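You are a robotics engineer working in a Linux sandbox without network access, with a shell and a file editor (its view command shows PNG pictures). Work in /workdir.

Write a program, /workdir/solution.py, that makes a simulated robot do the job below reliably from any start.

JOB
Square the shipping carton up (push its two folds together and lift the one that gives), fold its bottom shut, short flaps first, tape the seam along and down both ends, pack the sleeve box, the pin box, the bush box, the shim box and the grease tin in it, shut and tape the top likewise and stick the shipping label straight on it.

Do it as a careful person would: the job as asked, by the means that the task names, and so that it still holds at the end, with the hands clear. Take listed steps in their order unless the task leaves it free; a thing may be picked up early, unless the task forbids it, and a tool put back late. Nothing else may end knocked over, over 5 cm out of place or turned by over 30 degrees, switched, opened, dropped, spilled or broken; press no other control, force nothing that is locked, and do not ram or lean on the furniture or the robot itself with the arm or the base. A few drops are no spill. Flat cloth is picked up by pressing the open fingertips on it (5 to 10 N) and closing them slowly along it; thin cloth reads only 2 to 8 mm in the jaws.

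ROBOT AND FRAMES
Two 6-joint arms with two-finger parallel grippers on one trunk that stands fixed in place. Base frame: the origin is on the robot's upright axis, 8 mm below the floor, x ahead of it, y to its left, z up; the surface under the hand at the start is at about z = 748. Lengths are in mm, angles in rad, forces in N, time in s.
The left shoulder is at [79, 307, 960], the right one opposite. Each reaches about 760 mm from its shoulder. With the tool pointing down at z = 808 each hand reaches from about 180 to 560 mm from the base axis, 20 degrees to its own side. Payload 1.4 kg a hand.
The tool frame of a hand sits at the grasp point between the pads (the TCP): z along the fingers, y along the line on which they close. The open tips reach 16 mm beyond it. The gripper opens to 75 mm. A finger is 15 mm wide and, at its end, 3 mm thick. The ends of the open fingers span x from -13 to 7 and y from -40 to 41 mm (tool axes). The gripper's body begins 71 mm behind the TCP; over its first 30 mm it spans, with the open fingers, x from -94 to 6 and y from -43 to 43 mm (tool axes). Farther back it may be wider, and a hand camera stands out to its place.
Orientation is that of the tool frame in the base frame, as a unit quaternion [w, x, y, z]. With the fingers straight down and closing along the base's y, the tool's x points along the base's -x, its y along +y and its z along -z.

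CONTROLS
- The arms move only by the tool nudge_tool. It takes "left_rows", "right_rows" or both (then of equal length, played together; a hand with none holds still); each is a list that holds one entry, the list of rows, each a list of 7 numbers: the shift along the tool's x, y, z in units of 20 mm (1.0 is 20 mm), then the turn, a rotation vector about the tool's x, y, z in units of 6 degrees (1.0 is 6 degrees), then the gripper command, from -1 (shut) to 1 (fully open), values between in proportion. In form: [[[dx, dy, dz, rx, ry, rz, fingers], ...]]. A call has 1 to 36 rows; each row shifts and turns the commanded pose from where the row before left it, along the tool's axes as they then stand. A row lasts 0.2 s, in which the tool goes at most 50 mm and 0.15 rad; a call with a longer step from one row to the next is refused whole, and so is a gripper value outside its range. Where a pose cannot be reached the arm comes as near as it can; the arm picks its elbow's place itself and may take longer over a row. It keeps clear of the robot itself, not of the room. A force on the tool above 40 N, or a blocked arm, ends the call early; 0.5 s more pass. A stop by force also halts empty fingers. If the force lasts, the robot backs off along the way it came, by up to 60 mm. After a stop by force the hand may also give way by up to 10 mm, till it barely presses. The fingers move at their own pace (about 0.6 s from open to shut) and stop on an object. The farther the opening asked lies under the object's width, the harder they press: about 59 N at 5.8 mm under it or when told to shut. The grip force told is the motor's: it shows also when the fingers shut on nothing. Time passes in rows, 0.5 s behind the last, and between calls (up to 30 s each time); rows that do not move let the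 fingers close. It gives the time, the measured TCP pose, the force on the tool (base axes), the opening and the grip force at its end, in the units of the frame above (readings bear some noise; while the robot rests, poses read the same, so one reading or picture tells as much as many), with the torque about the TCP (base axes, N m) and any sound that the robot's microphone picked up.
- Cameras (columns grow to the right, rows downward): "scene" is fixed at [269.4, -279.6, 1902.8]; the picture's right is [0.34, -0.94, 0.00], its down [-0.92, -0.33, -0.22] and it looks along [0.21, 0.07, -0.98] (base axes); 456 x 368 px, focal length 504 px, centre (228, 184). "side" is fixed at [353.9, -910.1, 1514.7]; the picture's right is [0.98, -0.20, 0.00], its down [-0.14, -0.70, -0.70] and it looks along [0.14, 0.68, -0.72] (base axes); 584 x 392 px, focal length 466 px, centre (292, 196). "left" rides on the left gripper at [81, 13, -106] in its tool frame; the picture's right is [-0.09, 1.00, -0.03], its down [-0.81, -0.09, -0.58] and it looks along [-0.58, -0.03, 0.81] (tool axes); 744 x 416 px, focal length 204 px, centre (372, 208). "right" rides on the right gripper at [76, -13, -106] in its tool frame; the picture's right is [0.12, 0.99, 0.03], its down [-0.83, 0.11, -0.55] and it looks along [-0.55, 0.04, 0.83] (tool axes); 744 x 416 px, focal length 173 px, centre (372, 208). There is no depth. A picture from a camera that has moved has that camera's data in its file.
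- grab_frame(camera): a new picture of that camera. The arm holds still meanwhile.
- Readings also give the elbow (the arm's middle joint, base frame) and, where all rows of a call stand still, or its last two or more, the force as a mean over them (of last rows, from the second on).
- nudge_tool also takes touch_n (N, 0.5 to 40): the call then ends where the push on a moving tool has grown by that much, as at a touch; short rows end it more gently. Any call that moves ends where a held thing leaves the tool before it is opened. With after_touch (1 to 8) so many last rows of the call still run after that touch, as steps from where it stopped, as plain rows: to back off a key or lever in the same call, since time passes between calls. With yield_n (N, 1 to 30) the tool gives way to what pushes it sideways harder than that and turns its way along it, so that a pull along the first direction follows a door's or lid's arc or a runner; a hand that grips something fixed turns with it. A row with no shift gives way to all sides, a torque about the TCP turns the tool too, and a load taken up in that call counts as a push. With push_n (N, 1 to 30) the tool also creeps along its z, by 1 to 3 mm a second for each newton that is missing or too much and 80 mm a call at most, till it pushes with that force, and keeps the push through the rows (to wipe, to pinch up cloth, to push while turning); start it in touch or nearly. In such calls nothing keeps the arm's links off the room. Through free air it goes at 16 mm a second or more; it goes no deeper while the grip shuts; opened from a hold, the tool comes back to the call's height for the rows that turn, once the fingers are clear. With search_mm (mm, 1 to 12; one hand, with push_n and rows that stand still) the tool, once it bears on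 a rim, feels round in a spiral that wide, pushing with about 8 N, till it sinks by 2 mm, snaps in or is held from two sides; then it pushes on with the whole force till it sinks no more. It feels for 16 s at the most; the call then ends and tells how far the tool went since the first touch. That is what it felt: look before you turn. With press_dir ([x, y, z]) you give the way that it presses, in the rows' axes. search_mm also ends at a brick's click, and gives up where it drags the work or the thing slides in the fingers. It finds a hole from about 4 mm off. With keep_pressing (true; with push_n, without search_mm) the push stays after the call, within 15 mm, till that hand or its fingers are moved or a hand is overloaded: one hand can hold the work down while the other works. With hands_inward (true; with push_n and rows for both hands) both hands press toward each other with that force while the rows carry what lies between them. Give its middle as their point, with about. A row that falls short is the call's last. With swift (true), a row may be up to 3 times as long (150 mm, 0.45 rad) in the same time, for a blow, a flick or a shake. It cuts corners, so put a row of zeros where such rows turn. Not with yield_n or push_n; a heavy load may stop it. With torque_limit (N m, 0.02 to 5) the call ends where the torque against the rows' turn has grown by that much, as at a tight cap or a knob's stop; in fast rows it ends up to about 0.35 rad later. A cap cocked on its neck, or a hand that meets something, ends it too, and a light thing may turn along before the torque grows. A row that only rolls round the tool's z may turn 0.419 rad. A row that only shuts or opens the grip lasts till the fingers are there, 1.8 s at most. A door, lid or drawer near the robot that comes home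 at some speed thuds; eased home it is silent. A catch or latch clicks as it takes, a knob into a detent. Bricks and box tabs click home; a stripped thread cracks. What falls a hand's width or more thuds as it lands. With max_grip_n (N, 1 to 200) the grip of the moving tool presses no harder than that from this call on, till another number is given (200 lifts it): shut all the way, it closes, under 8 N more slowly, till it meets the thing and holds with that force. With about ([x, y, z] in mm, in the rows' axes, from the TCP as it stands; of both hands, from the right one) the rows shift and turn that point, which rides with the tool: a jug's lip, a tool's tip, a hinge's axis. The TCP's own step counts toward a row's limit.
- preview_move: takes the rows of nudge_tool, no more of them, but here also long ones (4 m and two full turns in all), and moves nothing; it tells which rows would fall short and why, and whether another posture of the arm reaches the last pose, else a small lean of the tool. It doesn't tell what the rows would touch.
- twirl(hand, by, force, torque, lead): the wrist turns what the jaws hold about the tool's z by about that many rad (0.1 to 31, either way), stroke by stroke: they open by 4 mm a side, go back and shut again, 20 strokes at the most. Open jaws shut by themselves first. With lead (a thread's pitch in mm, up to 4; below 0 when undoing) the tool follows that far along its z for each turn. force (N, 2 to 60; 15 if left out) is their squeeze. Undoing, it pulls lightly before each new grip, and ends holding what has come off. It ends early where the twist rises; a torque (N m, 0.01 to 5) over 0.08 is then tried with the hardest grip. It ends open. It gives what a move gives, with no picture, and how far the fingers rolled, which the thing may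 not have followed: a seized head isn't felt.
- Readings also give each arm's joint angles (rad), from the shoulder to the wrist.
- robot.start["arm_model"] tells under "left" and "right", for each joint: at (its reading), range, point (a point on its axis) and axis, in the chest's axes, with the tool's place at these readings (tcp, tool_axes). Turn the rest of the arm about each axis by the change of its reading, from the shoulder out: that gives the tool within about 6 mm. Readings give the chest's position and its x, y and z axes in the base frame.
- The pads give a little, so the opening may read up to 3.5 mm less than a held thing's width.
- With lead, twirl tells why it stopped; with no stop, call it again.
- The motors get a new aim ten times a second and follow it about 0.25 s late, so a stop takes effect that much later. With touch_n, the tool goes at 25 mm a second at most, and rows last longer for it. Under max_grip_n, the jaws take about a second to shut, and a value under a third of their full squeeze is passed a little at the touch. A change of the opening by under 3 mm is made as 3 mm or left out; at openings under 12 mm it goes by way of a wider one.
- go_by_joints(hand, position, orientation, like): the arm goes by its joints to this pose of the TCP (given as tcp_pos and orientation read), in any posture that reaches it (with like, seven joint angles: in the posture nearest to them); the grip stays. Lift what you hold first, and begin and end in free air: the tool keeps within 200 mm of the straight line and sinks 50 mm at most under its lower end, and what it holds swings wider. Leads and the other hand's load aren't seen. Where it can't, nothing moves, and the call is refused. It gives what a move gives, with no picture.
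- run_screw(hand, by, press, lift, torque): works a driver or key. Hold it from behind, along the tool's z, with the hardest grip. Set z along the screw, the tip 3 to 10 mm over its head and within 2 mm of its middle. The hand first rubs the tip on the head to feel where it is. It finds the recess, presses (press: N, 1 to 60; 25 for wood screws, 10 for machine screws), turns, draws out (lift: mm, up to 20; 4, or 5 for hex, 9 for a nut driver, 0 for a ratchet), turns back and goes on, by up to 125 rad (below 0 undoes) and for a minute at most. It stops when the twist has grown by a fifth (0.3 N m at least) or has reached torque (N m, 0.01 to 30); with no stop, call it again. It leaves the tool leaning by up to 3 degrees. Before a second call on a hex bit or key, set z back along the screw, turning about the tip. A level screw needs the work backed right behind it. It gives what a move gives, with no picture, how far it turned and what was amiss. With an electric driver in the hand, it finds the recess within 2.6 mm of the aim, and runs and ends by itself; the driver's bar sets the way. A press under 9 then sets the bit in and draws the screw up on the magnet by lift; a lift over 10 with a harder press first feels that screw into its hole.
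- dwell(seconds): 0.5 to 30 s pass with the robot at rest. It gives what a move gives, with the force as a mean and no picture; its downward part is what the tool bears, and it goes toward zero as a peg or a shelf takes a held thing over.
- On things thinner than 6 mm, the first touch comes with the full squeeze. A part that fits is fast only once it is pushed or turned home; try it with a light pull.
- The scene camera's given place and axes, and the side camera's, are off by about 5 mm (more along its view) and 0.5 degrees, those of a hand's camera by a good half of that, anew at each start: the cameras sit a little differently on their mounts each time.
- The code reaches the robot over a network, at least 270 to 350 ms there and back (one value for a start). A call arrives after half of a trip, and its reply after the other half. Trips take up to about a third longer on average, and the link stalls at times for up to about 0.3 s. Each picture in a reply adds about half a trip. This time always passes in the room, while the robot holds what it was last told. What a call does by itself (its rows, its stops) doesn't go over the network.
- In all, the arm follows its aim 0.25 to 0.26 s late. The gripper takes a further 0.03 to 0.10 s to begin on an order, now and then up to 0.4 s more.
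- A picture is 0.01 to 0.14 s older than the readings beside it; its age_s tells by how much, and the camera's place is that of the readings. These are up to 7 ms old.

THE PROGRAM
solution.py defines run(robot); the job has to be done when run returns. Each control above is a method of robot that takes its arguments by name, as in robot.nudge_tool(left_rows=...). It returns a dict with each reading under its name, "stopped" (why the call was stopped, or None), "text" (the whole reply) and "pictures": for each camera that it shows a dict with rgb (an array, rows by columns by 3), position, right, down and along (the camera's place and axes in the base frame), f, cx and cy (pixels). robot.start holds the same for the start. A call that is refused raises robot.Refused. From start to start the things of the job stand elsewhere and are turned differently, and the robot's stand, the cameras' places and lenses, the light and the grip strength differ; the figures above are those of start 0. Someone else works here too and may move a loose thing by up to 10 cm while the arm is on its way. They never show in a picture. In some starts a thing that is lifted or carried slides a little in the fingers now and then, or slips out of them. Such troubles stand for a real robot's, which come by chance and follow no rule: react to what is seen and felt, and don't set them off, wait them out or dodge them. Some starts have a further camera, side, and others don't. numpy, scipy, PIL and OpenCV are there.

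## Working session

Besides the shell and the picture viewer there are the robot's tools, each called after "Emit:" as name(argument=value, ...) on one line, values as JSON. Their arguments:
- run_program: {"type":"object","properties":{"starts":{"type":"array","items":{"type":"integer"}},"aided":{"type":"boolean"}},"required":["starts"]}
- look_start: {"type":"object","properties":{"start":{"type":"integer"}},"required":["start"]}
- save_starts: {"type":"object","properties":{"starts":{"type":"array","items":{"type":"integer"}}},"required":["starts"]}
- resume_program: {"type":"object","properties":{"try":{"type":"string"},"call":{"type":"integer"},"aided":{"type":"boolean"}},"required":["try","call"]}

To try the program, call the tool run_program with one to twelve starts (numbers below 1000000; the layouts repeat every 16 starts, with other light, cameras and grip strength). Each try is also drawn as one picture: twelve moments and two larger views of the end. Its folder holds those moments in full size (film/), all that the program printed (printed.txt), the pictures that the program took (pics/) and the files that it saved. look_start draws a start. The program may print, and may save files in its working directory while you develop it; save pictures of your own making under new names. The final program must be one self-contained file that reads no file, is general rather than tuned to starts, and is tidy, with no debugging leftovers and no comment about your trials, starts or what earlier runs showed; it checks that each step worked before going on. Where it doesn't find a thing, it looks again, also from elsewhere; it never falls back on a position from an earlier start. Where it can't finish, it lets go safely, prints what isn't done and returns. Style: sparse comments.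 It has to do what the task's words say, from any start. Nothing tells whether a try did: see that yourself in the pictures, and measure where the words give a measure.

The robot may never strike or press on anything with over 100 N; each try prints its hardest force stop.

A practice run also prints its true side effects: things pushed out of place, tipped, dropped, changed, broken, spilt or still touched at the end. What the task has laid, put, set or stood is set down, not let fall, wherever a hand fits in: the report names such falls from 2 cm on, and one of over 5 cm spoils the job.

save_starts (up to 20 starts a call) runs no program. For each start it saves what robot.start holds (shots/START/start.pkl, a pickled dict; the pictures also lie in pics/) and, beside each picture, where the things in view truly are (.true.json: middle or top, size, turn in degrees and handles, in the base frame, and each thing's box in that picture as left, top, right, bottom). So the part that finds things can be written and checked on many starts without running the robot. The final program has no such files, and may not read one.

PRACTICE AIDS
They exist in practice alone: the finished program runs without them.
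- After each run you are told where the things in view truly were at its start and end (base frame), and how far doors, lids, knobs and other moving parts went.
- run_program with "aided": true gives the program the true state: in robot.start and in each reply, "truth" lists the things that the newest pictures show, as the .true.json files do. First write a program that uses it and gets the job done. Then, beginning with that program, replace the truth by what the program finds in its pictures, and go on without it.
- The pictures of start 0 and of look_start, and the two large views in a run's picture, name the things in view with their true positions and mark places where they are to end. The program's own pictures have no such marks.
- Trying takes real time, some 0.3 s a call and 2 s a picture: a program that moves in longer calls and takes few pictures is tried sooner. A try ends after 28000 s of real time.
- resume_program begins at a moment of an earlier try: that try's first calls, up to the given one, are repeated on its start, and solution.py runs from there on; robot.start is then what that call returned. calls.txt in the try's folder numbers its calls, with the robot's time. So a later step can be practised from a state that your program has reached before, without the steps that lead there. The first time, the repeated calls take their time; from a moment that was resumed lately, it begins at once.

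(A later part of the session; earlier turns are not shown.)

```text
truly, parts that move: shipping carton left bottom flap turns from 90 (shut) to 0 (open) degrees: 0 at the start, 0 to 152.4 on the way, 89.7 at the end; shipping carton front bottom flap turns from 90 (shut) to 0 (open) degrees: 0 at the start, 0 to 90.3 on the way, 90 at the end; shipping carton back bottom flap turns from 90 (shut) to 0 (open) degrees: 0 at the start, -1.4 to 90.4 on the way, 90 at the end; shipping carton left wall turns from 90 (shut) to 0 (open) degrees: 2 at the start, 2 to 92.1 on the way, 88.8 at the end; shipping carton right bottom flap turns from 90 (shut) to 0 (open) degrees: -0 at the start, -1.3 to 148.5 on the way, 89.7 at the end; shipping carton back wall turns from 90 (shut) to 0 (open) degrees: 178 at the start, 45 to 178 on the way, 91.2 at the end; shipping carton right wall turns from 90 (shut) to 0 (open) degrees: 2 at the start, 2 to 135 on the way, 88.8 at the end; shipping carton left top flap turns from 90 (shut) to 0 (open) degrees: 0 at the start, -1.4 to 106.3 on the way, 90 at the end

start 301: the program ran to its end; ended at 1664 s after 748 calls; force stops 0; side effects: order label is still touched; picture: runs/131_start301/film.png
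truly, at the start (base frame, mm): sleeve box middle [295.0, 148.0, 745.0], turned 82.0 degrees; shipping carton inside top [278.0, -281.0, 810.0], turned -86.0 degrees; pin box middle [274.0, -9.0, 745.0], turned -126.0 degrees; bush box middle [305.0, -85.0, 747.0], turned -161.0 degrees; shim box middle [399.0, 52.0, 744.0], turned 124.0 degrees; grease tin middle [394.0, 139.0, 745.0], turned -50.0 degrees; shipping label middle [522.0, -1.0, 807.0], turned -99.0 degrees; shipping carton left wall middle [318.0, -243.0, 740.0], turned to 2.0 degrees (shut 90.0, open 0.0); shipping carton left bottom flap middle [236.0, -249.0, 740.0], turned to 0.0 degrees (shut 90.0, open 0.0); shipping carton front bottom flap middle [234.0, -284.0, 733.0], turned to 0.0 degrees (shut 90.0, open 0.0); shipping carton left top flap middle [400.0, -237.0, 740.0], turned to 0.0 degrees (shut 90.0, open 0.0); shipping carton front top flap middle [407.0, -272.0, 733.0], turned to 0.0 degrees (shut 90.0, open 0.0); shipping carton back wall middle [331.0, -428.0, 742.0], turned to 178.0 degrees (shut 90.0, open 0.0); shipping carton back bottom flap middle [244.0, -434.0, 742.0], turned to 0.0 degrees (shut 90.0, open 0.0); shipping carton back top flap middle [417.0, -422.0, 742.0], turned to 0.0 degrees (shut 90.0, open 0.0); shipping carton right wall middle [333.0, -463.0, 736.0], turned to 2.0 degrees (shut 90.0, open 0.0)
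truly, at the end (base frame, mm): shipping carton middle [530.0, -161.0, 781.0], turned -49.0 degrees; sleeve box middle [441.0, -180.0, 752.0], turned 131.0 degrees; shipping carton inside top [472.0, -211.0, 739.0], turned -49.0 degrees; pin box middle [502.0, -254.0, 752.0], turned 131.0 degrees; bush box middle [425.0, -163.0, 781.0], turned 131.0 degrees; shim box middle [511.0, -265.0, 778.0], turned -49.0 degrees; grease tin middle [467.0, -216.0, 779.0], turned -94.0 degrees; shipping label middle [284.0, 427.0, 940.0], turned 26.0 degrees; shipping carton back top flap middle [442.0, -235.0, 829.0], turned to 90.2 degrees (shut 90.0, open 0.0); shipping carton back wall middle [413.0, -260.0, 781.0], turned to 89.7 degrees (shut 90.0, open 0.0); shipping carton right top flap middle [520.0, -266.0, 826.0], turned to 90.0 degrees (shut 90.0, open 0.0); shipping carton left top flap middle [423.0, -155.0, 826.0], turned to 90.0 degrees (shut 90.0, open 0.0); shipping carton right wall middle [544.0, -295.0, 781.0], turned to 90.3 degrees (shut 90.0, open 0.0); shipping carton back bottom flap middle [442.0, -235.0, 733.0], turned to 90.0 degrees (shut 90.0, open 0.0); shipping carton front top flap middle [501.0, -186.0, 829.0], turned to 90.3 degrees (shut 90.0, open 0.0); shipping carton right bottom flap middle [520.0, -266.0, 737.0], turned to 89.7 degrees (shut 90.0, open 0.0)
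truly, parts that move: shipping carton left wall turns from 90 (shut) to 0 (open) degrees: 2 at the start, 2 to 92.4 on the way, 90.3 at the end; shipping carton left bottom flap turns from 90 (shut) to 0 (open) degrees: 0 at the start, 0 to 153.3 on the way, 89.7 at the end; shipping carton front bottom flap turns from 90 (shut) to 0 (open) degrees: 0 at the start, -0.2 to 90.4 on the way, 90 at the end; shipping carton left top flap turns from 90 (shut) to 0 (open) degrees: 0 at the start, -0.6 to 111.4 on the way, 90 at the end; shipping carton front top flap turns from 90 (shut) to 0 (open) degrees: 0 at the start, -0.7 to 90.3 on the way, 90.3 at the end; shipping carton back wall turns from 90 (shut) to 0 (open) degrees: 178 at the start, 45 to 178 on the way, 89.7 at the end; shipping carton back bottom flap turns from 90 (shut) to 0 (open) degrees: 0 at the start, -0.8 to 90.4 on the way, 90 at the end; shipping carton back top flap turns from 90 (shut) to 0 (open) degrees: 0 at the start, -0.2 to 90.3 on the way, 90.2 at the end
Stopped because the label is not to be found. Not done: labelling.

start 303: the program ran to its end; ended at 1805 s after 834 calls; force stops 1, the hardest at 40 N; side effects: none; picture: runs/131_start303/film.png
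truly, at the start (base frame, mm): sleeve box middle [316.0, -39.0, 753.0], turned -126.0 degrees; shipping carton inside top [467.0, -161.0, 816.0], turned -105.0 degrees; pin box middle [378.0, 89.0, 753.0], turned 8.0 degrees; bush box middle [392.0, 238.0, 755.0], turned -2.0 degrees; shim box middle [538.0, 181.0, 751.0], turned -29.0 degrees; grease tin middle [413.0, 13.0, 753.0], turned 114.0 degrees; shipping label middle [561.0, 33.0, 813.0], turned -92.0 degrees; shipping carton back bottom flap middle [386.0, -295.0, 748.0], turned to 0.0 degrees (shut 90.0, open 0.0); shipping carton front bottom flap middle [425.0, -150.0, 739.0], turned to 0.0 degrees (shut 90.0, open 0.0); shipping carton left bottom flap middle [437.0, -117.0, 746.0], turned to 0.0 degrees (shut 90.0, open 0.0); shipping carton right bottom flap middle [381.0, -330.0, 742.0], turned to -0.0 degrees (shut 90.0, open 0.0); shipping carton back wall middle [470.0, -317.0, 748.0], turned to 178.0 degrees (shut 90.0, open 0.0); shipping carton left wall middle [517.0, -138.0, 746.0], turned to 2.0 degrees (shut 90.0, open 0.0); shipping carton right wall middle [461.0, -351.0, 742.0], turned to 2.0 degrees (shut 90.0, open 0.0); label feeder middle [587.0, 32.0, 775.0], turned -92.0 degrees; shipping carton back top flap middle [553.0, -339.0, 748.0], turned to 0.0 degrees (shut 90.0, open 0.0)
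truly, at the end (base frame, mm): shipping carton middle [506.0, -167.0, 787.0], turned -51.0 degrees; sleeve box middle [409.0, -175.0, 760.0], turned -51.0 degrees; shipping carton inside top [446.0, -215.0, 745.0], turned -51.0 degrees; pin box middle [479.0, -257.0, 760.0], turned -51.0 degrees; bush box middle [402.0, -167.0, 792.0], turned -51.0 degrees; grease tin middle [444.0, -219.0, 790.0], turned -78.0 degrees; shipping label middle [470.0, -194.0, 838.0], turned -141.0 degrees; shipping carton back top flap middle [416.0, -240.0, 835.0], turned to 90.1 degrees (shut 90.0, open 0.0); shipping carton back wall middle [387.0, -264.0, 787.0], turned to 90.2 degrees (shut 90.0, open 0.0); shipping carton right top flap middle [493.0, -273.0, 832.0], turned to 90.0 degrees (shut 90.0, open 0.0); shipping carton left top flap middle [400.0, -158.0, 832.0], turned to 90.0 degrees (shut 90.0, open 0.0); shipping carton right wall middle [517.0, -303.0, 787.0], turned to 89.8 degrees (shut 90.0, open 0.0); shipping carton back bottom flap middle [416.0, -240.0, 739.0], turned to 90.0 degrees (shut 90.0, open 0.0); shipping carton front top flap middle [476.0, -191.0, 835.0], turned to 90.3 degrees (shut 90.0, open 0.0); shipping carton right bottom flap middle [493.0, -273.0, 743.0], turned to 89.7 degrees (shut 90.0, open 0.0); shipping carton left wall middle [376.0, -129.0, 787.0], turned to 89.8 degrees (shut 90.0, open 0.0)
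truly, parts that move: shipping carton back bottom flap turns from 90 (shut) to 0 (open) degrees: 0 at the start, -1.4 to 90.3 on the way, 90 at the end; shipping carton front bottom flap turns from 90 (shut) to 0 (open) degrees: 0 at the start, 0 to 90.3 on the way, 90 at the end; shipping carton left bottom flap turns from 90 (shut) to 0 (open) degrees: 0 at the start, 0 to 149.3 on the way, 89.7 at the end; shipping carton right bottom flap turns from 90 (shut) to 0 (open) degrees: -0 at the start, -2 to 149.3 on the way, 89.7 at the end; shipping carton back wall turns from 90 (shut) to 0 (open) degrees: 178 at the start, 45.1 to 178 on the way, 90.2 at the end; shipping carton left wall turns from 90 (shut) to 0 (open) degrees: 2 at the start, 2 to 92.4 on the way, 89.8 at the end; shipping carton right wall turns from 90 (shut) to 0 (open) degrees: 2 at the start, 2 to 134.9 on the way, 89.8 at the end; shipping carton back top flap turns from 90 (shut) to 0 (open) degrees: 0 at the start, 0 to 90.3 on the way, 90.1 at the end

start 304: the program ran to its end; ended at 1892 s after 865 calls; force stops 0; side effects: none; picture: runs/131_start304/film.png
truly, at the start (base frame, mm): sleeve box middle [539.0, -131.0, 762.0], turned 173.0 degrees; shipping carton inside top [496.0, -296.0, 826.0], turned -112.0 degrees; pin box middle [407.0, 14.0, 762.0], turned -2.0 degrees; bush box middle [411.0, 147.0, 764.0], turned 132.0 degrees; shim box middle [615.0, 108.0, 761.0], turned -66.0 degrees; grease tin middle [473.0, -54.0, 762.0], turned -70.0 degrees; shipping label middle [618.0, -21.0, 823.0], turned -89.0 degrees; shipping carton front bottom flap middle [455.0, -280.0, 749.0], turned to 0.0 degrees (shut 90.0, open 0.0); shipping carton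 back bottom flap middle [400.0, -419.0, 758.0], turned to 0.0 degrees (shut 90.0, open 0.0); shipping carton left bottom flap middle [472.0, -249.0, 756.0], turned to 0.0 degrees (shut 90.0, open 0.0); shipping carton right bottom flap middle [391.0, -453.0, 752.0], turned to -0.0 degrees (shut 90.0, open 0.0); shipping carton left wall middle [549.0, -279.0, 756.0], turned to 2.0 degrees (shut 90.0, open 0.0); shipping carton back wall middle [480.0, -451.0, 758.0], turned to 178.0 degrees (shut 90.0, open 0.0); shipping carton left top flap middle [625.0, -310.0, 756.0], turned to 0.0 degrees (shut 90.0, open 0.0); shipping carton front top flap middle [616.0, -344.0, 749.0], turned to 0.0 degrees (shut 90.0, open 0.0); shipping carton back top flap middle [560.0, -483.0, 758.0], turned to 0.0 degrees (shut 90.0, open 0.0)
truly, at the end (base frame, mm): shipping carton middle [499.0, -175.0, 797.0], turned -52.0 degrees; sleeve box middle [409.0, -189.0, 769.0], turned 129.0 degrees; shipping carton inside top [439.0, -223.0, 755.0], turned -52.0 degrees; pin box middle [467.0, -266.0, 769.0], turned -50.0 degrees; bush box middle [397.0, -172.0, 799.0], turned 129.0 degrees; shim box middle [474.0, -278.0, 796.0], turned 128.0 degrees; grease tin middle [437.0, -227.0, 797.0], turned 87.0 degrees; shipping label middle [465.0, -201.0, 848.0], turned -142.0 degrees; shipping carton back top flap middle [407.0, -245.0, 846.0], turned to 90.1 degrees (shut 90.0, open 0.0); shipping carton back wall middle [377.0, -268.0, 797.0], turned to 89.1 degrees (shut 90.0, open 0.0); shipping carton right top flap middle [484.0, -279.0, 842.0], turned to 89.9 degrees (shut 90.0, open 0.0); shipping carton left top flap middle [392.0, -164.0, 842.0], turned to 89.9 degrees (shut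 90.0, open 0.0); shipping carton back bottom flap middle [407.0, -245.0, 749.0], turned to 90.0 degrees (shut 90.0, open 0.0); shipping carton front top flap middle [469.0, -199.0, 845.0], turned to 90.3 degrees (shut 90.0, open 0.0); shipping carton right bottom flap middle [484.0, -279.0, 753.0], turned to 89.7 degrees (shut 90.0, open 0.0); shipping carton left wall middle [369.0, -134.0, 797.0], turned to 90.9 degrees (shut 90.0, open 0.0)
truly, parts that move: shipping carton front bottom flap turns from 90 (shut) to 0 (open) degrees: 0 at the start, 0 to 90.4 on the way, 90 at the end; shipping carton back bottom flap turns from 90 (shut) to 0 (open) degrees: 0 at the start, -1.3 to 90.3 on the way, 90 at the end; shipping carton left bottom flap turns from 90 (shut) to 0 (open) degrees: 0 at the start, 0 to 147.4 on the way, 89.7 at the end; shipping carton right bottom flap turns from 90 (shut) to 0 (open) degrees: -0 at the start, -0 to 151.8 on the way, 89.7 at the end; shipping carton left wall turns from 90 (shut) to 0 (open) degrees: 2 at the start, 2 to 92.4 on the way, 90.9 at the end; shipping carton back wall turns from 90 (shut) to 0 (open) degrees: 178 at the start, 45 to 178 on the way, 89.1 at the end; shipping carton left top flap turns from 90 (shut) to 0 (open) degrees: 0 at the start, -1.5 to 109.4 on the way, 89.9 at the end; shipping carton front top flap turns from 90 (shut) to 0 (open) degrees: 0 at the start, -0.2 to 90.3 on the way, 90.3 at the end

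start 305: the program ran to its end; ended at 1731 s after 740 calls; force stops 0; side effects: none; picture: runs/131_start305/film.png
truly, at the start (base frame, mm): shipping carton middle [389.0, -196.0, 737.0], turned -102.0 degrees; sleeve box middle [451.0, 171.0, 749.0], turned -138.0 degrees; shipping carton inside top [347.0, -187.0, 814.0], turned -102.0 degrees; pin box middle [298.0, 66.0, 749.0], turned 98.0 degrees; bush box middle [386.0, -1.0, 751.0], turned -170.0 degrees; shim box middle [313.0, 209.0, 748.0], turned -15.0 degrees; grease tin middle [382.0, 96.0, 751.0], turned -1.0 degrees; shipping label middle [517.0, 45.0, 810.0], turned -87.0 degrees; shipping carton front bottom flap middle [304.0, -178.0, 737.0], turned to 0.0 degrees (shut 90.0, open 0.0); shipping carton left bottom flap middle [315.0, -145.0, 744.0], turned to 0.0 degrees (shut 90.0, open 0.0); shipping carton left wall middle [396.0, -161.0, 744.0], turned to 2.0 degrees (shut 90.0, open 0.0); shipping carton back bottom flap middle [274.0, -325.0, 746.0], turned to 0.0 degrees (shut 90.0, open 0.0); shipping carton back wall middle [358.0, -342.0, 746.0], turned to 178.0 degrees (shut 90.0, open 0.0); shipping carton front top flap middle [473.0, -213.0, 737.0], turned to 0.0 degrees (shut 90.0, open 0.0); shipping carton left top flap middle [477.0, -178.0, 744.0], turned to 0.0 degrees (shut 90.0, open 0.0); shipping carton right bottom flap middle [271.0, -360.0, 740.0], turned to -0.0 degrees (shut 90.0, open 0.0)
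truly, at the end (base frame, mm): shipping carton middle [519.0, -151.0, 785.0], turned -49.0 degrees; sleeve box middle [431.0, -162.0, 756.0], turned 132.0 degrees; shipping carton inside top [461.0, -202.0, 743.0], turned -49.0 degrees; pin box middle [499.0, -245.0, 757.0], turned -48.0 degrees; bush box middle [420.0, -153.0, 787.0], turned 131.0 degrees; shim box middle [506.0, -256.0, 784.0], turned -49.0 degrees; grease tin middle [460.0, -202.0, 786.0], turned -28.0 degrees; shipping label middle [490.0, -177.0, 836.0], turned -138.0 degrees; shipping carton back top flap middle [432.0, -228.0, 833.0], turned to 90.1 degrees (shut 90.0, open 0.0); shipping carton back wall middle [403.0, -253.0, 785.0], turned to 90.3 degrees (shut 90.0, open 0.0); red tape gun middle [403.0, -564.0, 764.0], turned 24.0 degrees; shipping carton right top flap middle [509.0, -258.0, 829.0], turned to 90.0 degrees (shut 90.0, open 0.0); shipping carton left top flap middle [413.0, -146.0, 829.0], turned to 90.0 degrees (shut 90.0, open 0.0); shipping carton right wall middle [534.0, -287.0, 785.0], turned to 89.7 degrees (shut 90.0, open 0.0); shipping carton back bottom flap middle [432.0, -228.0, 737.0], turned to 90.0 degrees (shut 90.0, open 0.0); shipping carton front top flap middle [490.0, -176.0, 833.0], turned to 90.3 degrees (shut 90.0, open 0.0)
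truly, parts that move: shipping carton front bottom flap turns from 90 (shut) to 0 (open) degrees: 0 at the start, -0.6 to 90.3 on the way, 90 at the end; shipping carton left bottom flap turns from 90 (shut) to 0 (open) degrees: 0 at the start, 0 to 150.9 on the way, 89.7 at the end; shipping carton left wall turns from 90 (shut) to 0 (open) degrees: 2 at the start, 2 to 121.7 on the way, 89.7 at the end; shipping carton back bottom flap turns from 90 (shut) to 0 (open) degrees: 0 at the start, -1.1 to 90.4 on the way, 90 at the end; shipping carton back wall turns from 90 (shut) to 0 (open) degrees: 178 at the start, 45 to 178 on the way, 90.3 at the end; shipping carton front top flap turns from 90 (shut) to 0 (open) degrees: 0 at the start, -0.1 to 90.3 on the way, 90.3 at the end; shipping carton left top flap turns from 90 (shut) to 0 (open) degrees: 0 at the start, -1 to 106.2 on the way, 90 at the end; shipping carton right bottom flap turns from 90 (shut) to 0 (open) degrees: -0 at the start, -0.2 to 148.4 on the way, 89.7 at the end

start 306: the program ran to its end; ended at 1704 s after 751 calls; force stops 0; side effects: none; picture: runs/131_start306/film.png
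truly, at the start (base frame, mm): sleeve box middle [364.0, 115.0, 750.0], turned -141.0 degrees; shipping carton inside top [413.0, -103.0, 815.0], turned -111.0 degrees; pin box middle [502.0, 46.0, 750.0], turned 117.0 degrees; bush box middle [391.0, 256.0, 752.0], turned -5.0 degrees; shim box middle [544.0, 218.0, 749.0], turned 162.0 degrees; grease tin middle [460.0, 213.0, 752.0], turned -175.0 degrees; shipping label middle [599.0, 92.0, 811.0], turned -94.0 degrees; shipping carton front bottom flap middle [372.0, -87.0, 738.0], turned to 0.0 degrees (shut 90.0, open 0.0); shipping carton left bottom flap middle [388.0, -55.0, 744.0], turned to 0.0 degrees (shut 90.0, open 0.0); shipping carton back bottom flap middle [317.0, -226.0, 747.0], turned to 0.0 degrees (shut 90.0, open 0.0); shipping carton left wall middle [465.0, -85.0, 744.0], turned to 2.0 degrees (shut 90.0, open 0.0); shipping carton right bottom flap middle [308.0, -260.0, 740.0], turned to -0.0 degrees (shut 90.0, open 0.0); shipping carton back wall middle [397.0, -258.0, 747.0], turned to 178.0 degrees (shut 90.0, open 0.0); shipping carton right wall middle [384.0, -291.0, 740.0], turned to 2.0 degrees (shut 90.0, open 0.0); shipping carton left top flap middle [542.0, -115.0, 744.0], turned to 0.0 degrees (shut 90.0, open 0.0); shipping carton front top flap middle [532.0, -150.0, 738.0], turned to 0.0 degrees (shut 90.0, open 0.0)
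truly, at the end (base frame, mm): shipping carton middle [512.0, -166.0, 786.0], turned -50.0 degrees; sleeve box middle [420.0, -178.0, 757.0], turned -48.0 degrees; shipping carton inside top [453.0, -216.0, 744.0], turned -50.0 degrees; pin box middle [484.0, -257.0, 757.0], turned 133.0 degrees; shim box middle [487.0, -266.0, 783.0], turned -49.0 degrees; grease tin middle [449.0, -215.0, 786.0], turned -43.0 degrees; shipping label middle [481.0, -192.0, 836.0], turned -140.0 degrees; shipping carton back top flap middle [422.0, -239.0, 834.0], turned to 90.1 degrees (shut 90.0, open 0.0); shipping carton back wall middle [393.0, -263.0, 786.0], turned to 89.3 degrees (shut 90.0, open 0.0); red tape gun middle [445.0, -553.0, 765.0], turned 52.0 degrees; shipping carton right top flap middle [500.0, -271.0, 830.0], turned to 90.0 degrees (shut 90.0, open 0.0); shipping carton left top flap middle [405.0, -159.0, 830.0], turned to 90.0 degrees (shut 90.0, open 0.0); shipping carton right wall middle [524.0, -301.0, 786.0], turned to 90.7 degrees (shut 90.0, open 0.0); shipping carton back bottom flap middle [422.0, -239.0, 738.0], turned to 90.0 degrees (shut 90.0, open 0.0); shipping carton front top flap middle [483.0, -191.0, 834.0], turned to 90.3 degrees (shut 90.0, open 0.0); shipping carton right bottom flap middle [500.0, -271.0, 742.0], turned to 89.7 degrees (shut 90.0, open 0.0)
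truly, parts that move: shipping carton front bottom flap turns from 90 (shut) to 0 (open) degrees: 0 at the start, 0 to 90.3 on the way, 90 at the end; shipping carton left bottom flap turns from 90 (shut) to 0 (open) degrees: 0 at the start, 0 to 151.3 on the way, 89.7 at the end; shipping carton back bottom flap turns from 90 (shut) to 0 (open) degrees: 0 at the start, -1.8 to 90.4 on the way, 90 at the end; shipping carton left wall turns from 90 (shut) to 0 (open) degrees: 2 at the start, 2 to 92.4 on the way, 90.7 at the end; shipping carton right bottom flap turns from 90 (shut) to 0 (open) degrees: -0 at the start, -0 to 149.7 on the way, 89.7 at the end; shipping carton back wall turns from 90 (shut) to 0 (open) degrees: 178 at the start, 45 to 178 on the way, 89.3 at the end; shipping carton right wall turns from 90 (shut) to 0 (open) degrees: 2 at the start, 2 to 135 on the way, 90.7 at the end; shipping carton left top flap turns from 90 (shut) to 0 (open) degrees: 0 at the start, -1 to 106.4 on the way, 90 at the end

start 308: the program ran to its end; ended at 1844 s after 822 calls; force stops 0; side effects: none; picture: runs/131_start308/film.png
truly, at the start (base frame, mm): shipping carton middle [514.0, -278.0, 736.0], turned -103.0 degrees; sleeve box middle [499.0, -81.0, 749.0], turned -20.0 degrees; shipping carton inside top [473.0, -268.0, 812.0], turned -103.0 degrees; pin box middle [578.0, 187.0, 749.0], turned 3.0 degrees; bush box middle [423.0, 118.0, 751.0], turned -154.0 degrees; shim box middle [528.0, 56.0, 748.0], turned 34.0 degrees; grease tin middle [566.0, -31.0, 749.0], turned 101.0 degrees; shipping label middle [689.0, 29.0, 809.0], turned -90.0 degrees; shipping carton left bottom flap middle [442.0, -225.0, 742.0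], turned to 0.0 degrees (shut 90.0, open 0.0); shipping carton front bottom flap middle [430.0, -258.0, 736.0], turned to 0.0 degrees (shut 90.0, open 0.0); shipping carton back bottom flap middle [396.0, -404.0, 745.0], turned to 0.0 degrees (shut 90.0, open 0.0); shipping carton left wall middle [523.0, -244.0, 742.0], turned to 2.0 degrees (shut 90.0, open 0.0); shipping carton back wall middle [480.0, -424.0, 745.0], turned to 178.0 degrees (shut 90.0, open 0.0); shipping carton left top flap middle [603.0, -263.0, 742.0], turned to 0.0 degrees (shut 90.0, open 0.0); shipping carton front top flap middle [598.0, -298.0, 736.0], turned to 0.0 degrees (shut 90.0, open 0.0); shipping carton back top flap middle [564.0, -444.0, 745.0], turned to 0.0 degrees (shut 90.0, open 0.0)
truly, at the end (base frame, mm): shipping carton middle [539.0, -161.0, 784.0], turned -51.0 degrees; sleeve box middle [442.0, -166.0, 756.0], turned 130.0 degrees; shipping carton inside top [480.0, -210.0, 742.0], turned -51.0 degrees; pin box middle [513.0, -250.0, 756.0], turned -49.0 degrees; bush box middle [438.0, -158.0, 788.0], turned 129.0 degrees; shim box middle [520.0, -259.0, 785.0], turned 129.0 degrees; grease tin middle [480.0, -210.0, 786.0], turned -7.0 degrees; shipping label middle [510.0, -187.0, 835.0], turned -141.0 degrees; shipping carton back wall middle [419.0, -257.0, 784.0], turned to 89.6 degrees (shut 90.0, open 0.0); shipping carton back top flap middle [449.0, -233.0, 832.0], turned to 90.1 degrees (shut 90.0, open 0.0); shipping carton right top flap middle [526.0, -266.0, 828.0], turned to 90.0 degrees (shut 90.0, open 0.0); shipping carton left top flap middle [433.0, -152.0, 828.0], turned to 90.0 degrees (shut 90.0, open 0.0); shipping carton back bottom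 flap middle [449.0, -233.0, 736.0], turned to 90.0 degrees (shut 90.0, open 0.0); shipping carton front top flap middle [510.0, -185.0, 832.0], turned to 90.3 degrees (shut 90.0, open 0.0); shipping carton left wall middle [409.0, -122.0, 784.0], turned to 90.4 degrees (shut 90.0, open 0.0); shipping carton left bottom flap middle [433.0, -152.0, 739.0], turned to 89.7 degrees (shut 90.0, open 0.0)
truly, parts that move: shipping carton left bottom flap turns from 90 (shut) to 0 (open) degrees: 0 at the start, -0.1 to 147.4 on the way, 89.7 at the end; shipping carton front bottom flap turns from 90 (shut) to 0 (open) degrees: 0 at the start, 0 to 90.3 on the way, 90 at the end; shipping carton back bottom flap turns from 90 (shut) to 0 (open) degrees: 0 at the start, -1.4 to 90.3 on the way, 90 at the end; shipping carton left wall turns from 90 (shut) to 0 (open) degrees: 2 at the start, 2 to 135 on the way, 90.4 at the end; shipping carton back wall turns from 90 (shut) to 0 (open) degrees: 178 at the start, 45 to 178 on the way, 89.6 at the end; shipping carton left top flap turns from 90 (shut) to 0 (open) degrees: 0 at the start, -0.8 to 104.8 on the way, 90 at the end; shipping carton front top flap turns from 90 (shut) to 0 (open) degrees: 0 at the start, -0.1 to 90.3 on the way, 90.3 at the end; shipping carton back top flap turns from 90 (shut) to 0 (open) degrees: 0 at the start, 0 to 90.3 on the way, 90.1 at the end
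```

```bash
cd /workdir && ls runs | tail -14 && ls runs/131_start301 && ls runs/131_start301/pics | grep png | tail -30 && cat runs/131_start301/printed.txt && tail -30 runs/131_start301/calls.txt | cut -c1-200
```

```text
130_start291
130_start292
131_start293
131_start294
131_start296
131_start297
131_start299
131_start300
131_start301
131_start303
131_start304
131_start305
131_start306
131_start308
calls.txt
film
film.png
pics
printed.txt
solution.py
667_left.png
669_right.png
677_right.png
687_right.png
689_right.png
719_right.png
727_right.png
734_right.png
738_right.png
748_right.png
750_right.png
752_right.png
754_left.png
759_left.png
768_left.png
773_right.png
775_left.png
777_right.png
779_left.png
783_left.png
788_right.png
790_left.png
792_right.png
794_left.png
798_left.png
799_right.png
801_left.png
802_right.png
804_left.png
805_right.png
Stopped because the label is not to be found. Not done: labelling.
719 1615.0 s nudge_tool
720 1617.9 s nudge_tool
721 1618.2 s grab_frame
722 1619.3 s nudge_tool
723 1620.4 s nudge_tool
724 1621.4 s nudge_tool
725 1626.0 s nudge_tool
726 1626.3 s grab_frame
727 1632.1 s nudge_tool
728 1632.4 s grab_frame
729 1634.5 s nudge_tool
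730 1634.8 s grab_frame
731 1637.0 s nudge_tool
732 1637.3 s grab_frame
733 1641.2 s nudge_tool
734 1644.8 s nudge_tool
735 1648.3 s nudge_tool
736 1648.7 s grab_frame
737 1649.1 s grab_frame
738 1651.5 s nudge_tool
739 1651.8 s grab_frame
740 1652.3 s grab_frame
741 1654.7 s nudge_tool
742 1655.0 s grab_frame
743 1655.4 s grab_frame
744 1656.9 s nudge_tool
745 1657.9 s nudge_tool
746 1658.9 s nudge_tool
747 1660.8 s nudge_tool
748 1663.8 s nudge_tool
```

```bash
cd /workdir && grep -n "def stick" -A140 src/job.py | head -230; cat tools/pics.py
```

```text
605:    def stick(self, label):
606-        """Lays the label along the front flap, free end first, and presses it on."""
607-        left, right, carton = self.left, self.right, self.carton
608-        blocks = carton.bodies()
609-        goal, u = carton.p + 50 * EZ - 34 * carton.R[:, 2], carton.seam
610-
611-        def grasp(along, tilt, lean, roll):
612-            return hand(along, tilt, lean, math.copysign(90, roll))
613-
614-        def pinch(back, up, opening, *style):
615-            return tip_at(label.p - (42 + back) * label.R[:, 1] + (75 + up) * EZ, grasp(label.R[:, 1], *style), opening)
616-
617-        def lay(angle, opening, back, _, *style):
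618-            point = goal + (57 - back - 101 * math.cos(angle * DEG)) * u + 101 * math.sin(angle * DEG) * EZ
619-            return tip_at(point, grasp(u, 62, *style), opening)
620-
621-        def dab(along, up, heading, tilt, roll):
622-            return tip_at(goal + along * u + up * EZ, hand(level(heading), tilt, 0, roll))
623-
624-        def plan(*style):
625-            yield 1 - abs(style[1]) / 60
626-            for back, up in ((35, 0), (0, 0), (20, 100)):
627-                yield blocks, {"left": pinch(back, up, 30, *style[:3])}
628-            yield blocks, {"left": shifted(lay(50, 0, 0, *style[:3]), 45 * EZ)}
629-            for along in (45, 0):
630-                yield blocks, {"right": dab(along, 2, *style[3:]), "left": lay(4, 0, 0, *style[:3])}
631-
632-        def press(along):
633-            self.go(right, at(push=NO_PUSH), at(right.aim[0] + 12 * EZ), dab(along, 12, *style[3:]),
634-                    dab(along, 0, *style[3:]), at(push=-8 * EZ), speed=40, rest=3)
635-
636-        style = self.arrange(plan, (60, -36, -1, 0, 0, -90), (90, 36, 1.1, 120, 35, 90), "stick the label on")
637-        self.travel(left, *pinch(30, 70, 30, *style[:3]))
638-        self.confirm(left, label)
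639-        self.go(left, pinch(35, 0, 30, *style[:3]), rest=1)
640-        self.settle(left)
641-        self.go(left, pinch(0, 0, 30, *style[:3]), speed=40, rest=1)
642-        self.settle(left)
643-        self.grip(left, 0)
644-        self.go(left, *[pinch(back, up, 0, *style[:3]) for back, up in ((0, 15), (5, 35), (15, 70), (20, 110))],
645-                speed=40, rest=1)
646-        bare = evidence([self.view("left")], label.top(), DARK, PALE | TABLE).mean()
647-        note("  bare", round(bare, 2), left.gap)
648-        if bare < 0:
649-            raise Missed("the label has not come off the feeder")
650-        left.carried = placed(np.c_[np.linspace((0, 20, -12), (0, 85, -45), 3), np.full(3, 38)], TIP,
651-                              left.aim[1].T @ label.R)
652-        self.travel(left, *shifted(lay(50, 0, 0, *style[:3]), 45 * EZ))
653-        left.unload()
654-        self.settle(left)
655-        snap("left", tag="label")
656-        self.go(left, *[lay(a, 0, 0, *style[:3]) for a in (50, 40, 30, 20, 10, 4)], speed=35, rest=1)
657-        self.settle(left)
658-        self.travel(right, *dab(45, 25, *style[3:]))
659-        self.settle(right)
660-        for along in (45, 22, 0):
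661-            press(along)
662-        self.go(left, lay(7, 10, 0, *style[:3]), rest=3)
663-        self.go(left, lay(7, 10, 40, *style[:3]), speed=30, rest=1)
664-        self.withdraw(left)
665-        for along in (-22, -45):
666-            press(along)
667-        self.go(right, at(push=NO_PUSH), dab(-45, 60, *style[3:]))
668-        right.idle = True
669-        stuck = label.moved(goal, frame(EZ, carton.ahead))
670-        stuck.looks = [label.looks[0] + 25 * EZ]
671-        seen = stuck.track(self.look_at(goal, 260))
672-        note("label", round(seen, 2), (stuck.p - goal) @ stuck.R, round(stuck.R[:, 0] @ u / DEG, 1))
673-        if seen < 0.3 or abs(stuck.R[:, 0] @ u) > 8 * DEG:
674-            raise Failure("the label does not lie straight on the carton")
675-
676:    def stick_label(self):
677-        self.stick(self.label)
678-
679-    def lay_out(self):
680-        """Decides where the carton is to be folded and taped, and clears that part of the table."""
681-        self.home = copy.copy(self.gun)
682-        far = max(0, 77 - self.bench.inland(vec(400, -170, 0)))
683-        self.spot = vec(420 + far, far - 185, 6 - far / 8)
684-        self.tape_spot = vec(452 + far / 2, min(-215, self.label.p[1] - 205), 40)
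685-        ghost = Carton(self.carton.p, self.carton.R, 90)
686-        ghost.flaps[0] = 90 * DEG
687-        self.reserved = [block(vec(0, -440, self.rig.table), 800 * EX, 560 * EY, 100 * EZ)]
688-        self.clear(cubes(ghost.placed(*self.spot, self.rig.table, 270).solid() + (0, 0, 0, 55)), self.gun)
689-
690-    def stand_up(self, turned=0):
691-        spot = self.spot + (0, 0, turned)
692-        for _ in attempts(lambda: not self.carton.lying, "the carton does not stand up"):
693-            self.tip_up(*spot)
694-        self.shift(*spot, 35)
695-
696-    def turn_for_tape(self):
697-        self.shift(*self.tape_spot)
698-
699-    @persistent
700-    def seal(self, gun, put_away):
701-        carton = self.carton
702-        if self.right.load:
703-            self.set_aside(gun)
704-        self.watch()
705-        with contextlib.suppress(NoRoom):
706-            self.turn_for_tape()
707-        self.take_gun(gun)
708-        ajar = copy.deepcopy(carton)
709-        self.tape()
710-        put_away(gun)
711-        self.watch(ajar, flaps=0.1)
712-        if carton.flaps[carton.upper, ::2].min() < 65 * DEG:
713-            raise Missed("the tape does not hold")
714-        carton.flaps[carton.upper] = 90 * DEG
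715-
716-    def seal_bottom(self):
717-        self.seal(self.gun, self.set_aside)
718-
719-    def seal_top(self):
720-        self.seal(self.gun, self.return_gun)
721-
722-    def turn_over(self):
723-        carton, spot = self.carton, vec(max(440, self.spot[0]), -200, 8)
724-        spot += self.site(carton.placed(*spot, self.rig.table), Packer.lay_over, (-25, -110, -10), (40, 50, 12))
725-        self.spot += self.site(carton.placed(*self.spot, self.rig.table, 180), Packer.turn_for_tape,
726-                               (-25, -55, -6), (25, 10, 6), 0.25)
727-        for _ in attempts(lambda: carton.upper, "the carton does not turn over"):
728-            self.shift(*spot)
729-            self.lay_over()
730-            if carton.lying:
731-                self.stand_up(12)
732-
733-    def return_gun(self, gun):
734-        home = self.home
735-        try:
736-            for _ in attempts(lambda: not self.right.load and np.abs(gun.solid() - home.solid()).max() < 40,
737-                              "it slips"):
738-                self.put_back(gun, home)
739-                self.locate(gun)
740-        except Failure as trouble:
741-            print(f"The tape gun is not back in its place: {trouble}.")
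742-            if self.right.load:
743-                self.set_aside(gun)
import sys,glob,cv2,numpy as np
r,s=sys.argv[1].split(':');sc=float(sys.argv[2]);ims=[]
for n in sys.argv[3:]:
    f=glob.glob(f'/workdir/runs/{r}_start{s}/pics/{n}_*.png')[0];i=cv2.resize(cv2.imread(f),None,fx=sc,fy=sc,interpolation=cv2.INTER_AREA);i=(255*(i/255)**.75).astype(np.uint8)
    cv2.putText(i,n,(3,14),0,.5,(0,255,255));ims.append(i)
c=int(1250/ims[0].shape[1])
while len(ims)%c: ims.append(0*ims[0])
cv2.imwrite('/workdir/v/m.png',np.vstack([np.hstack(ims[k:k+c]) for k in range(0,len(ims),c)]))
```

```bash
cd /workdir && ls runs/131_start301/pics | grep png | sort -n | tail -50 | tr '\n' ' '; echo; grep -n "def persistent" -A32 src/*.py; grep -n "def evidence" -A22 src/*.py; sed -n 598,605p src/job.py; grep -n "class Label" -A50 src/things.py
```

```text
497_right.png 508_right.png 519_right.png 521_left.png 527_left.png 535_right.png 550_right.png 561_right.png 563_right.png 573_right.png 584_right.png 586_right.png 588_left.png 611_right.png 613_left.png 641_right.png 643_left.png 647_right.png 649_left.png 665_right.png 667_left.png 669_right.png 677_right.png 687_right.png 689_right.png 719_right.png 727_right.png 734_right.png 738_right.png 748_right.png 750_right.png 752_right.png 754_left.png 759_left.png 768_left.png 773_right.png 775_left.png 777_right.png 779_left.png 783_left.png 788_right.png 790_left.png 792_right.png 794_left.png 798_left.png 799_right.png 801_left.png 802_right.png 804_left.png 805_right.png 
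src/handle.py:1:def persistent(step):
src/handle.py-2-    """Repeats a step with a thing that was moved or has slipped."""
src/handle.py-3-    def repeat(self, thing, *arguments, **options):
src/handle.py-4-        for left in range(4, -1, -1):
src/handle.py-5-            try:
src/handle.py-6-                if thing.on_edge:
src/handle.py-7-                    self.relocate(thing, lambda place: [])
src/handle.py-8-                    raise Missed(f"the {thing.name} has landed on its edge")
src/handle.py-9-                return step(self, thing, *arguments, **options)
src/handle.py-10-            except Missed as trouble:
src/handle.py-11-                note("MISSED", trouble)
src/handle.py-12-                self.recover(thing)
src/handle.py-13-                if not left:
src/handle.py-14-                    raise Failure(trouble)
src/handle.py-15-    return repeat
src/handle.py-16-
src/handle.py-17-
src/handle.py-18-def cubes(balls):
src/handle.py-19-    return list(balls[:, None, :3] + (2 * CORNERS - 1) * balls[:, None, 3:])
src/handle.py-20-
src/handle.py-21-
src/handle.py-22-class Handler(Observer):
src/handle.py-23-    reserved, rehearsing = (), False
src/handle.py-24-
src/handle.py-25-    def fixtures(self):
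src/handle.py-26-        return [*self.bench.bodies(), *self.leaflet.bodies(), *self.label.bodies()]
src/handle.py-27-
src/handle.py-28-    def arrange(self, plan, low, high, what, path=(), least=0.0):
src/handle.py-29-        """Chooses the style of a plan, and moves things aside that cramp it or lie in the carton's path."""
src/handle.py-30-        if self.rehearsing:
src/handle.py-31-            raise Rehearsal(plan, low, high)
src/handle.py-32-        self.clear(path)
src/handle.py-33-        found = self.search(plan, low, high, self.obstacles(self.carton), (0.7, 0.5, 0.35))
src/vision.py:166:def evidence(views, points, inside, outside, doubt=1):
src/vision.py-167-    """From 1 where the views show these points in one kind of colour, to -1 for the other."""
src/vision.py-168-    colours = np.array([view.colours_at(view.project(points)) for view in views])
src/vision.py-169-    pro = (colours & inside > 0).sum(0)
src/vision.py-170-    contra = doubt * ((colours & outside > 0) & (colours & inside == 0)).sum(0)
src/vision.py-171-    return ((pro - contra) / (pro + contra + 0.3)).astype(np.float32)
src/vision.py-172-
src/vision.py-173-
src/vision.py-174-def match(field, grid, bodies, yaws, allowed=True):
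src/vision.py-175-    """The score, place and yaw at which the bodies' footprint stands out best from a field on a level grid."""
src/vision.py-176-    cell = grid[0, 1, 0] - grid[0, 0, 0]
src/vision.py-177-    half = int(max(np.linalg.norm(body[:, :2], axis=1).max() for body in bodies) / cell) + 5
src/vision.py-178-    results = []
src/vision.py-179-    for yaw in yaws:
src/vision.py-180-        inner = np.zeros((2 * half + 1,) * 2, np.uint8)
src/vision.py-181-        for body in bodies:
src/vision.py-182-            corners = np.rint((body @ turn(yaw * EZ).T)[:, :2] / cell + half)
src/vision.py-183-            cv2.fillConvexPoly(inner, cv2.convexHull(corners.astype(np.int32)), 1)
src/vision.py-184-        ring = cv2.dilate(inner, np.ones((7, 7), np.uint8)) - inner
src/vision.py-185-        scores = cv2.filter2D(field, -1, (2 * inner / inner.sum() - ring / ring.sum()) / 3,
src/vision.py-186-                              borderType=cv2.BORDER_CONSTANT)
src/vision.py-187-        best = np.unravel_index(np.where(allowed, scores, -1).argmax(), scores.shape)
src/vision.py-188-        results.append((scores[best], *grid[best][:2], yaw))

    @persistent
    def take_gun(self, gun):
        self.fetch(gun, lambda heading: WORK, (180, 180), self.reserved)
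        self.right.idle = True

    @persistent
    def stick(self, label):
242:class Label(Thing):
243-    """The label on its feeder; it stands out toward -y."""
244-
245-    name, colour, ground, level, cell, yaws = "label", PALE, ROOM | BROWN | DARK, 75, 4, range(-150, -29, 6)
246-    looks = [cuboid((-38, 38), (-57, 57), (75, 75.5))]
247-    shape = [cuboid((-60, 60), (-33, 85), (0, 75)), cuboid((-38, 38), (-57, -30), (73, 77))]
248-
249-    def field(self, views, points):
250-        return (super().field(views, points) + evidence(views, points - 65 * EZ, DARK, TABLE | BROWN | PALE, 0.5)) / 2
251-
252-
253-ROLLER, HANDLE = vec(141.5, -50.5, 29), vec(-50, -17.5, 24)
254-
255-
256-class Gun(Thing):
257-    name, colour, level, yaws, guesses, weight = "tape gun", RED | ORANGE | YELLOW, 29, range(-180, 180, 6), 6, 4.1
258-    shaded, width, wide, play, holds = BROWN, 22, 60, 6 * DEG, ((20, -180, -32), (42, 180, 32))
259-    looks = [cuboid((-153, -27), (-28, -7), (10, 48)), cylinder(35, 7, 55, (4, 54)),
260-             block(vec(76, 43, 5), vec(66, -76, 0), vec(0.4, 0.3, 0), 48 * EZ)]
261-    shape = ([cuboid((-153, -18), (-29, -6), (0, 48)), cuboid((80, 154), (-62, -17), (0, 55))]
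262-             + [vec(35, 7, 0) + cuboid((-55, 55), (-23, 23), (0, 57)) @ turn(a * DEG * EZ).T for a in (0, 45, 90, 135)])
263-    balls = np.vstack([np.linspace((-140, -17, 29, 22), (-30, -17, 29, 22), 5),
264-                       [(*point, 18)
265-                        for point in cylinder(35, 7, 38, (19, 40)).reshape(10, 4, 3)[:, :2].reshape(-1, 3)],
266-                       [(x, y, z, 10) for x, y in ((141.5, -50.5), (122, -34), (100, -25)) for z in (12, 29, 46)]])
267-
268-    def track(self, views, *doubts):
269-        seen = super().track(views, *doubts)
270-        handle = self.p + np.linspace((-145, -17.5, 29), (-60, -17.5, 29), 12) @ self.R.T
271-        return seen * (1 + evidence(views, handle, RED | ORANGE, YELLOW | self.ground).mean()) / 2
272-
273-    @staticmethod
274-    def hold(tilt, heading, lean=0):
275-        return HANDLE, hand(EX, 20, lean, 180) if heading > 0 else hand(EX, tilt, lean)
276-
277-
278-class Item(Thing):
279-    grip, level, cell, play, holds = 15, 15, 3, DEG, ((-20, -180, -14), (48, 180, 14))
280-    backdrop, awkward_holds = BROWN | GREY, ((-25, -180, -22), (58, 180, 22))
281-
282-    def __init__(self, name, size, hue, weight):
283-        self.name, self.hue, self.colour, self.weight = name, hue, hue | PALE, weight
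284-        self.shaded = BROWN if hue & (YELLOW | ORANGE) else GREY * (hue == PALE)
285-        self.labelled = size[0] != size[1] and hue != PALE
286-        self.form = (CORNERS - 0.5 if size[0] != size[1] else cylinder(0, 0, 0.5, (-0.5, 0.5))) * size
287-        self.stand([0, 1, 2])
288-
289-    def stand(self, axes):
290-        """Has the item's own axes lie along, across and upright."""
291-        size = self.usual_size = np.ptp(self.form, axis=0)[axes].round()
292-        self.on_edge, self.round = axes[2] != 2, size[0] == size[1]
```

View /workdir/runs/131_start301/film.png

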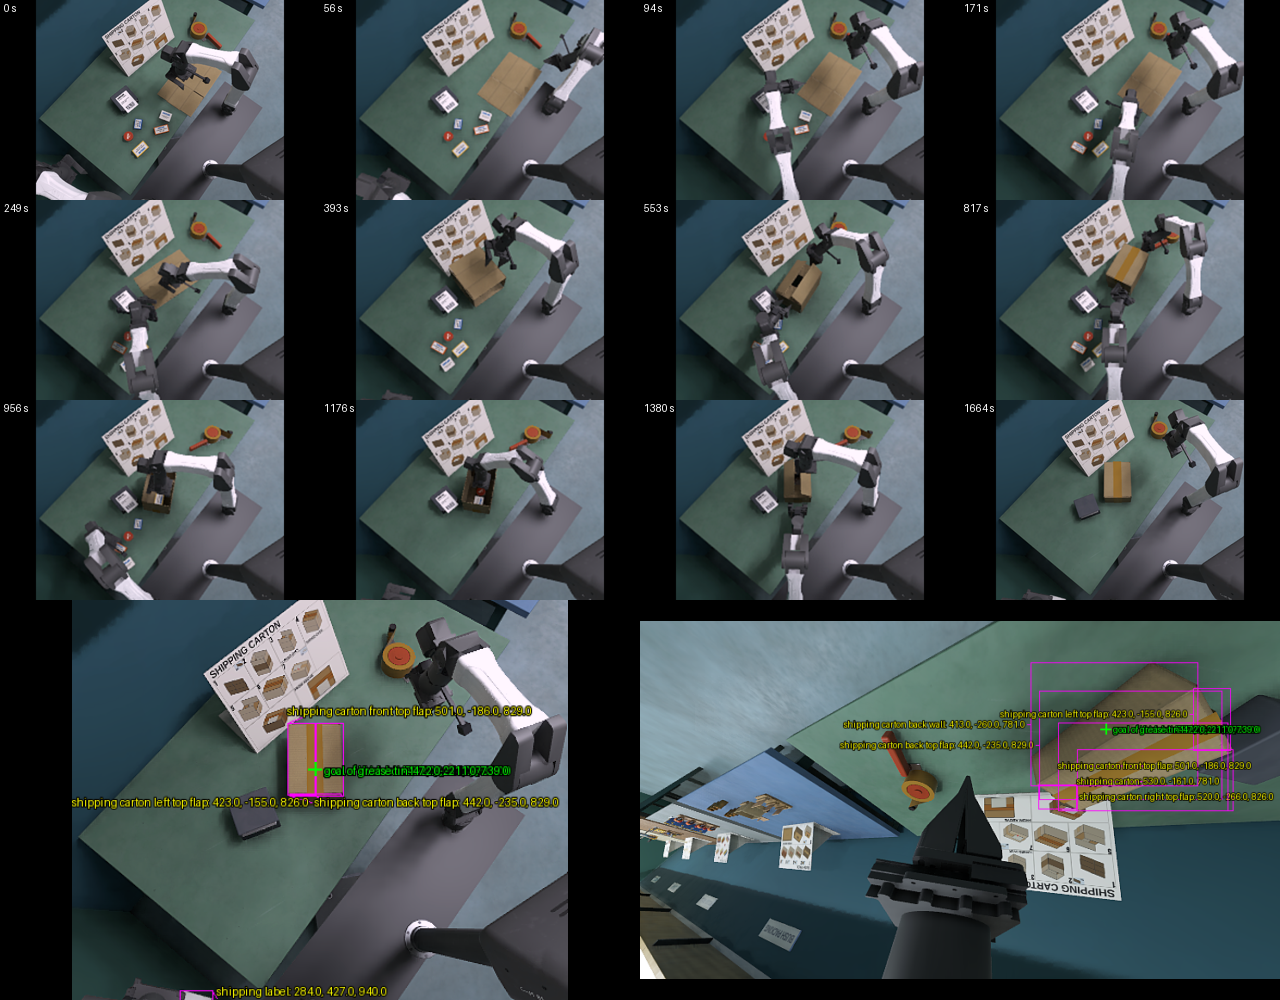

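```bash
cd /workdir && python3 tools/pics.py 131:301 0.82 754 759 768 775
```

```text
(no output)
```

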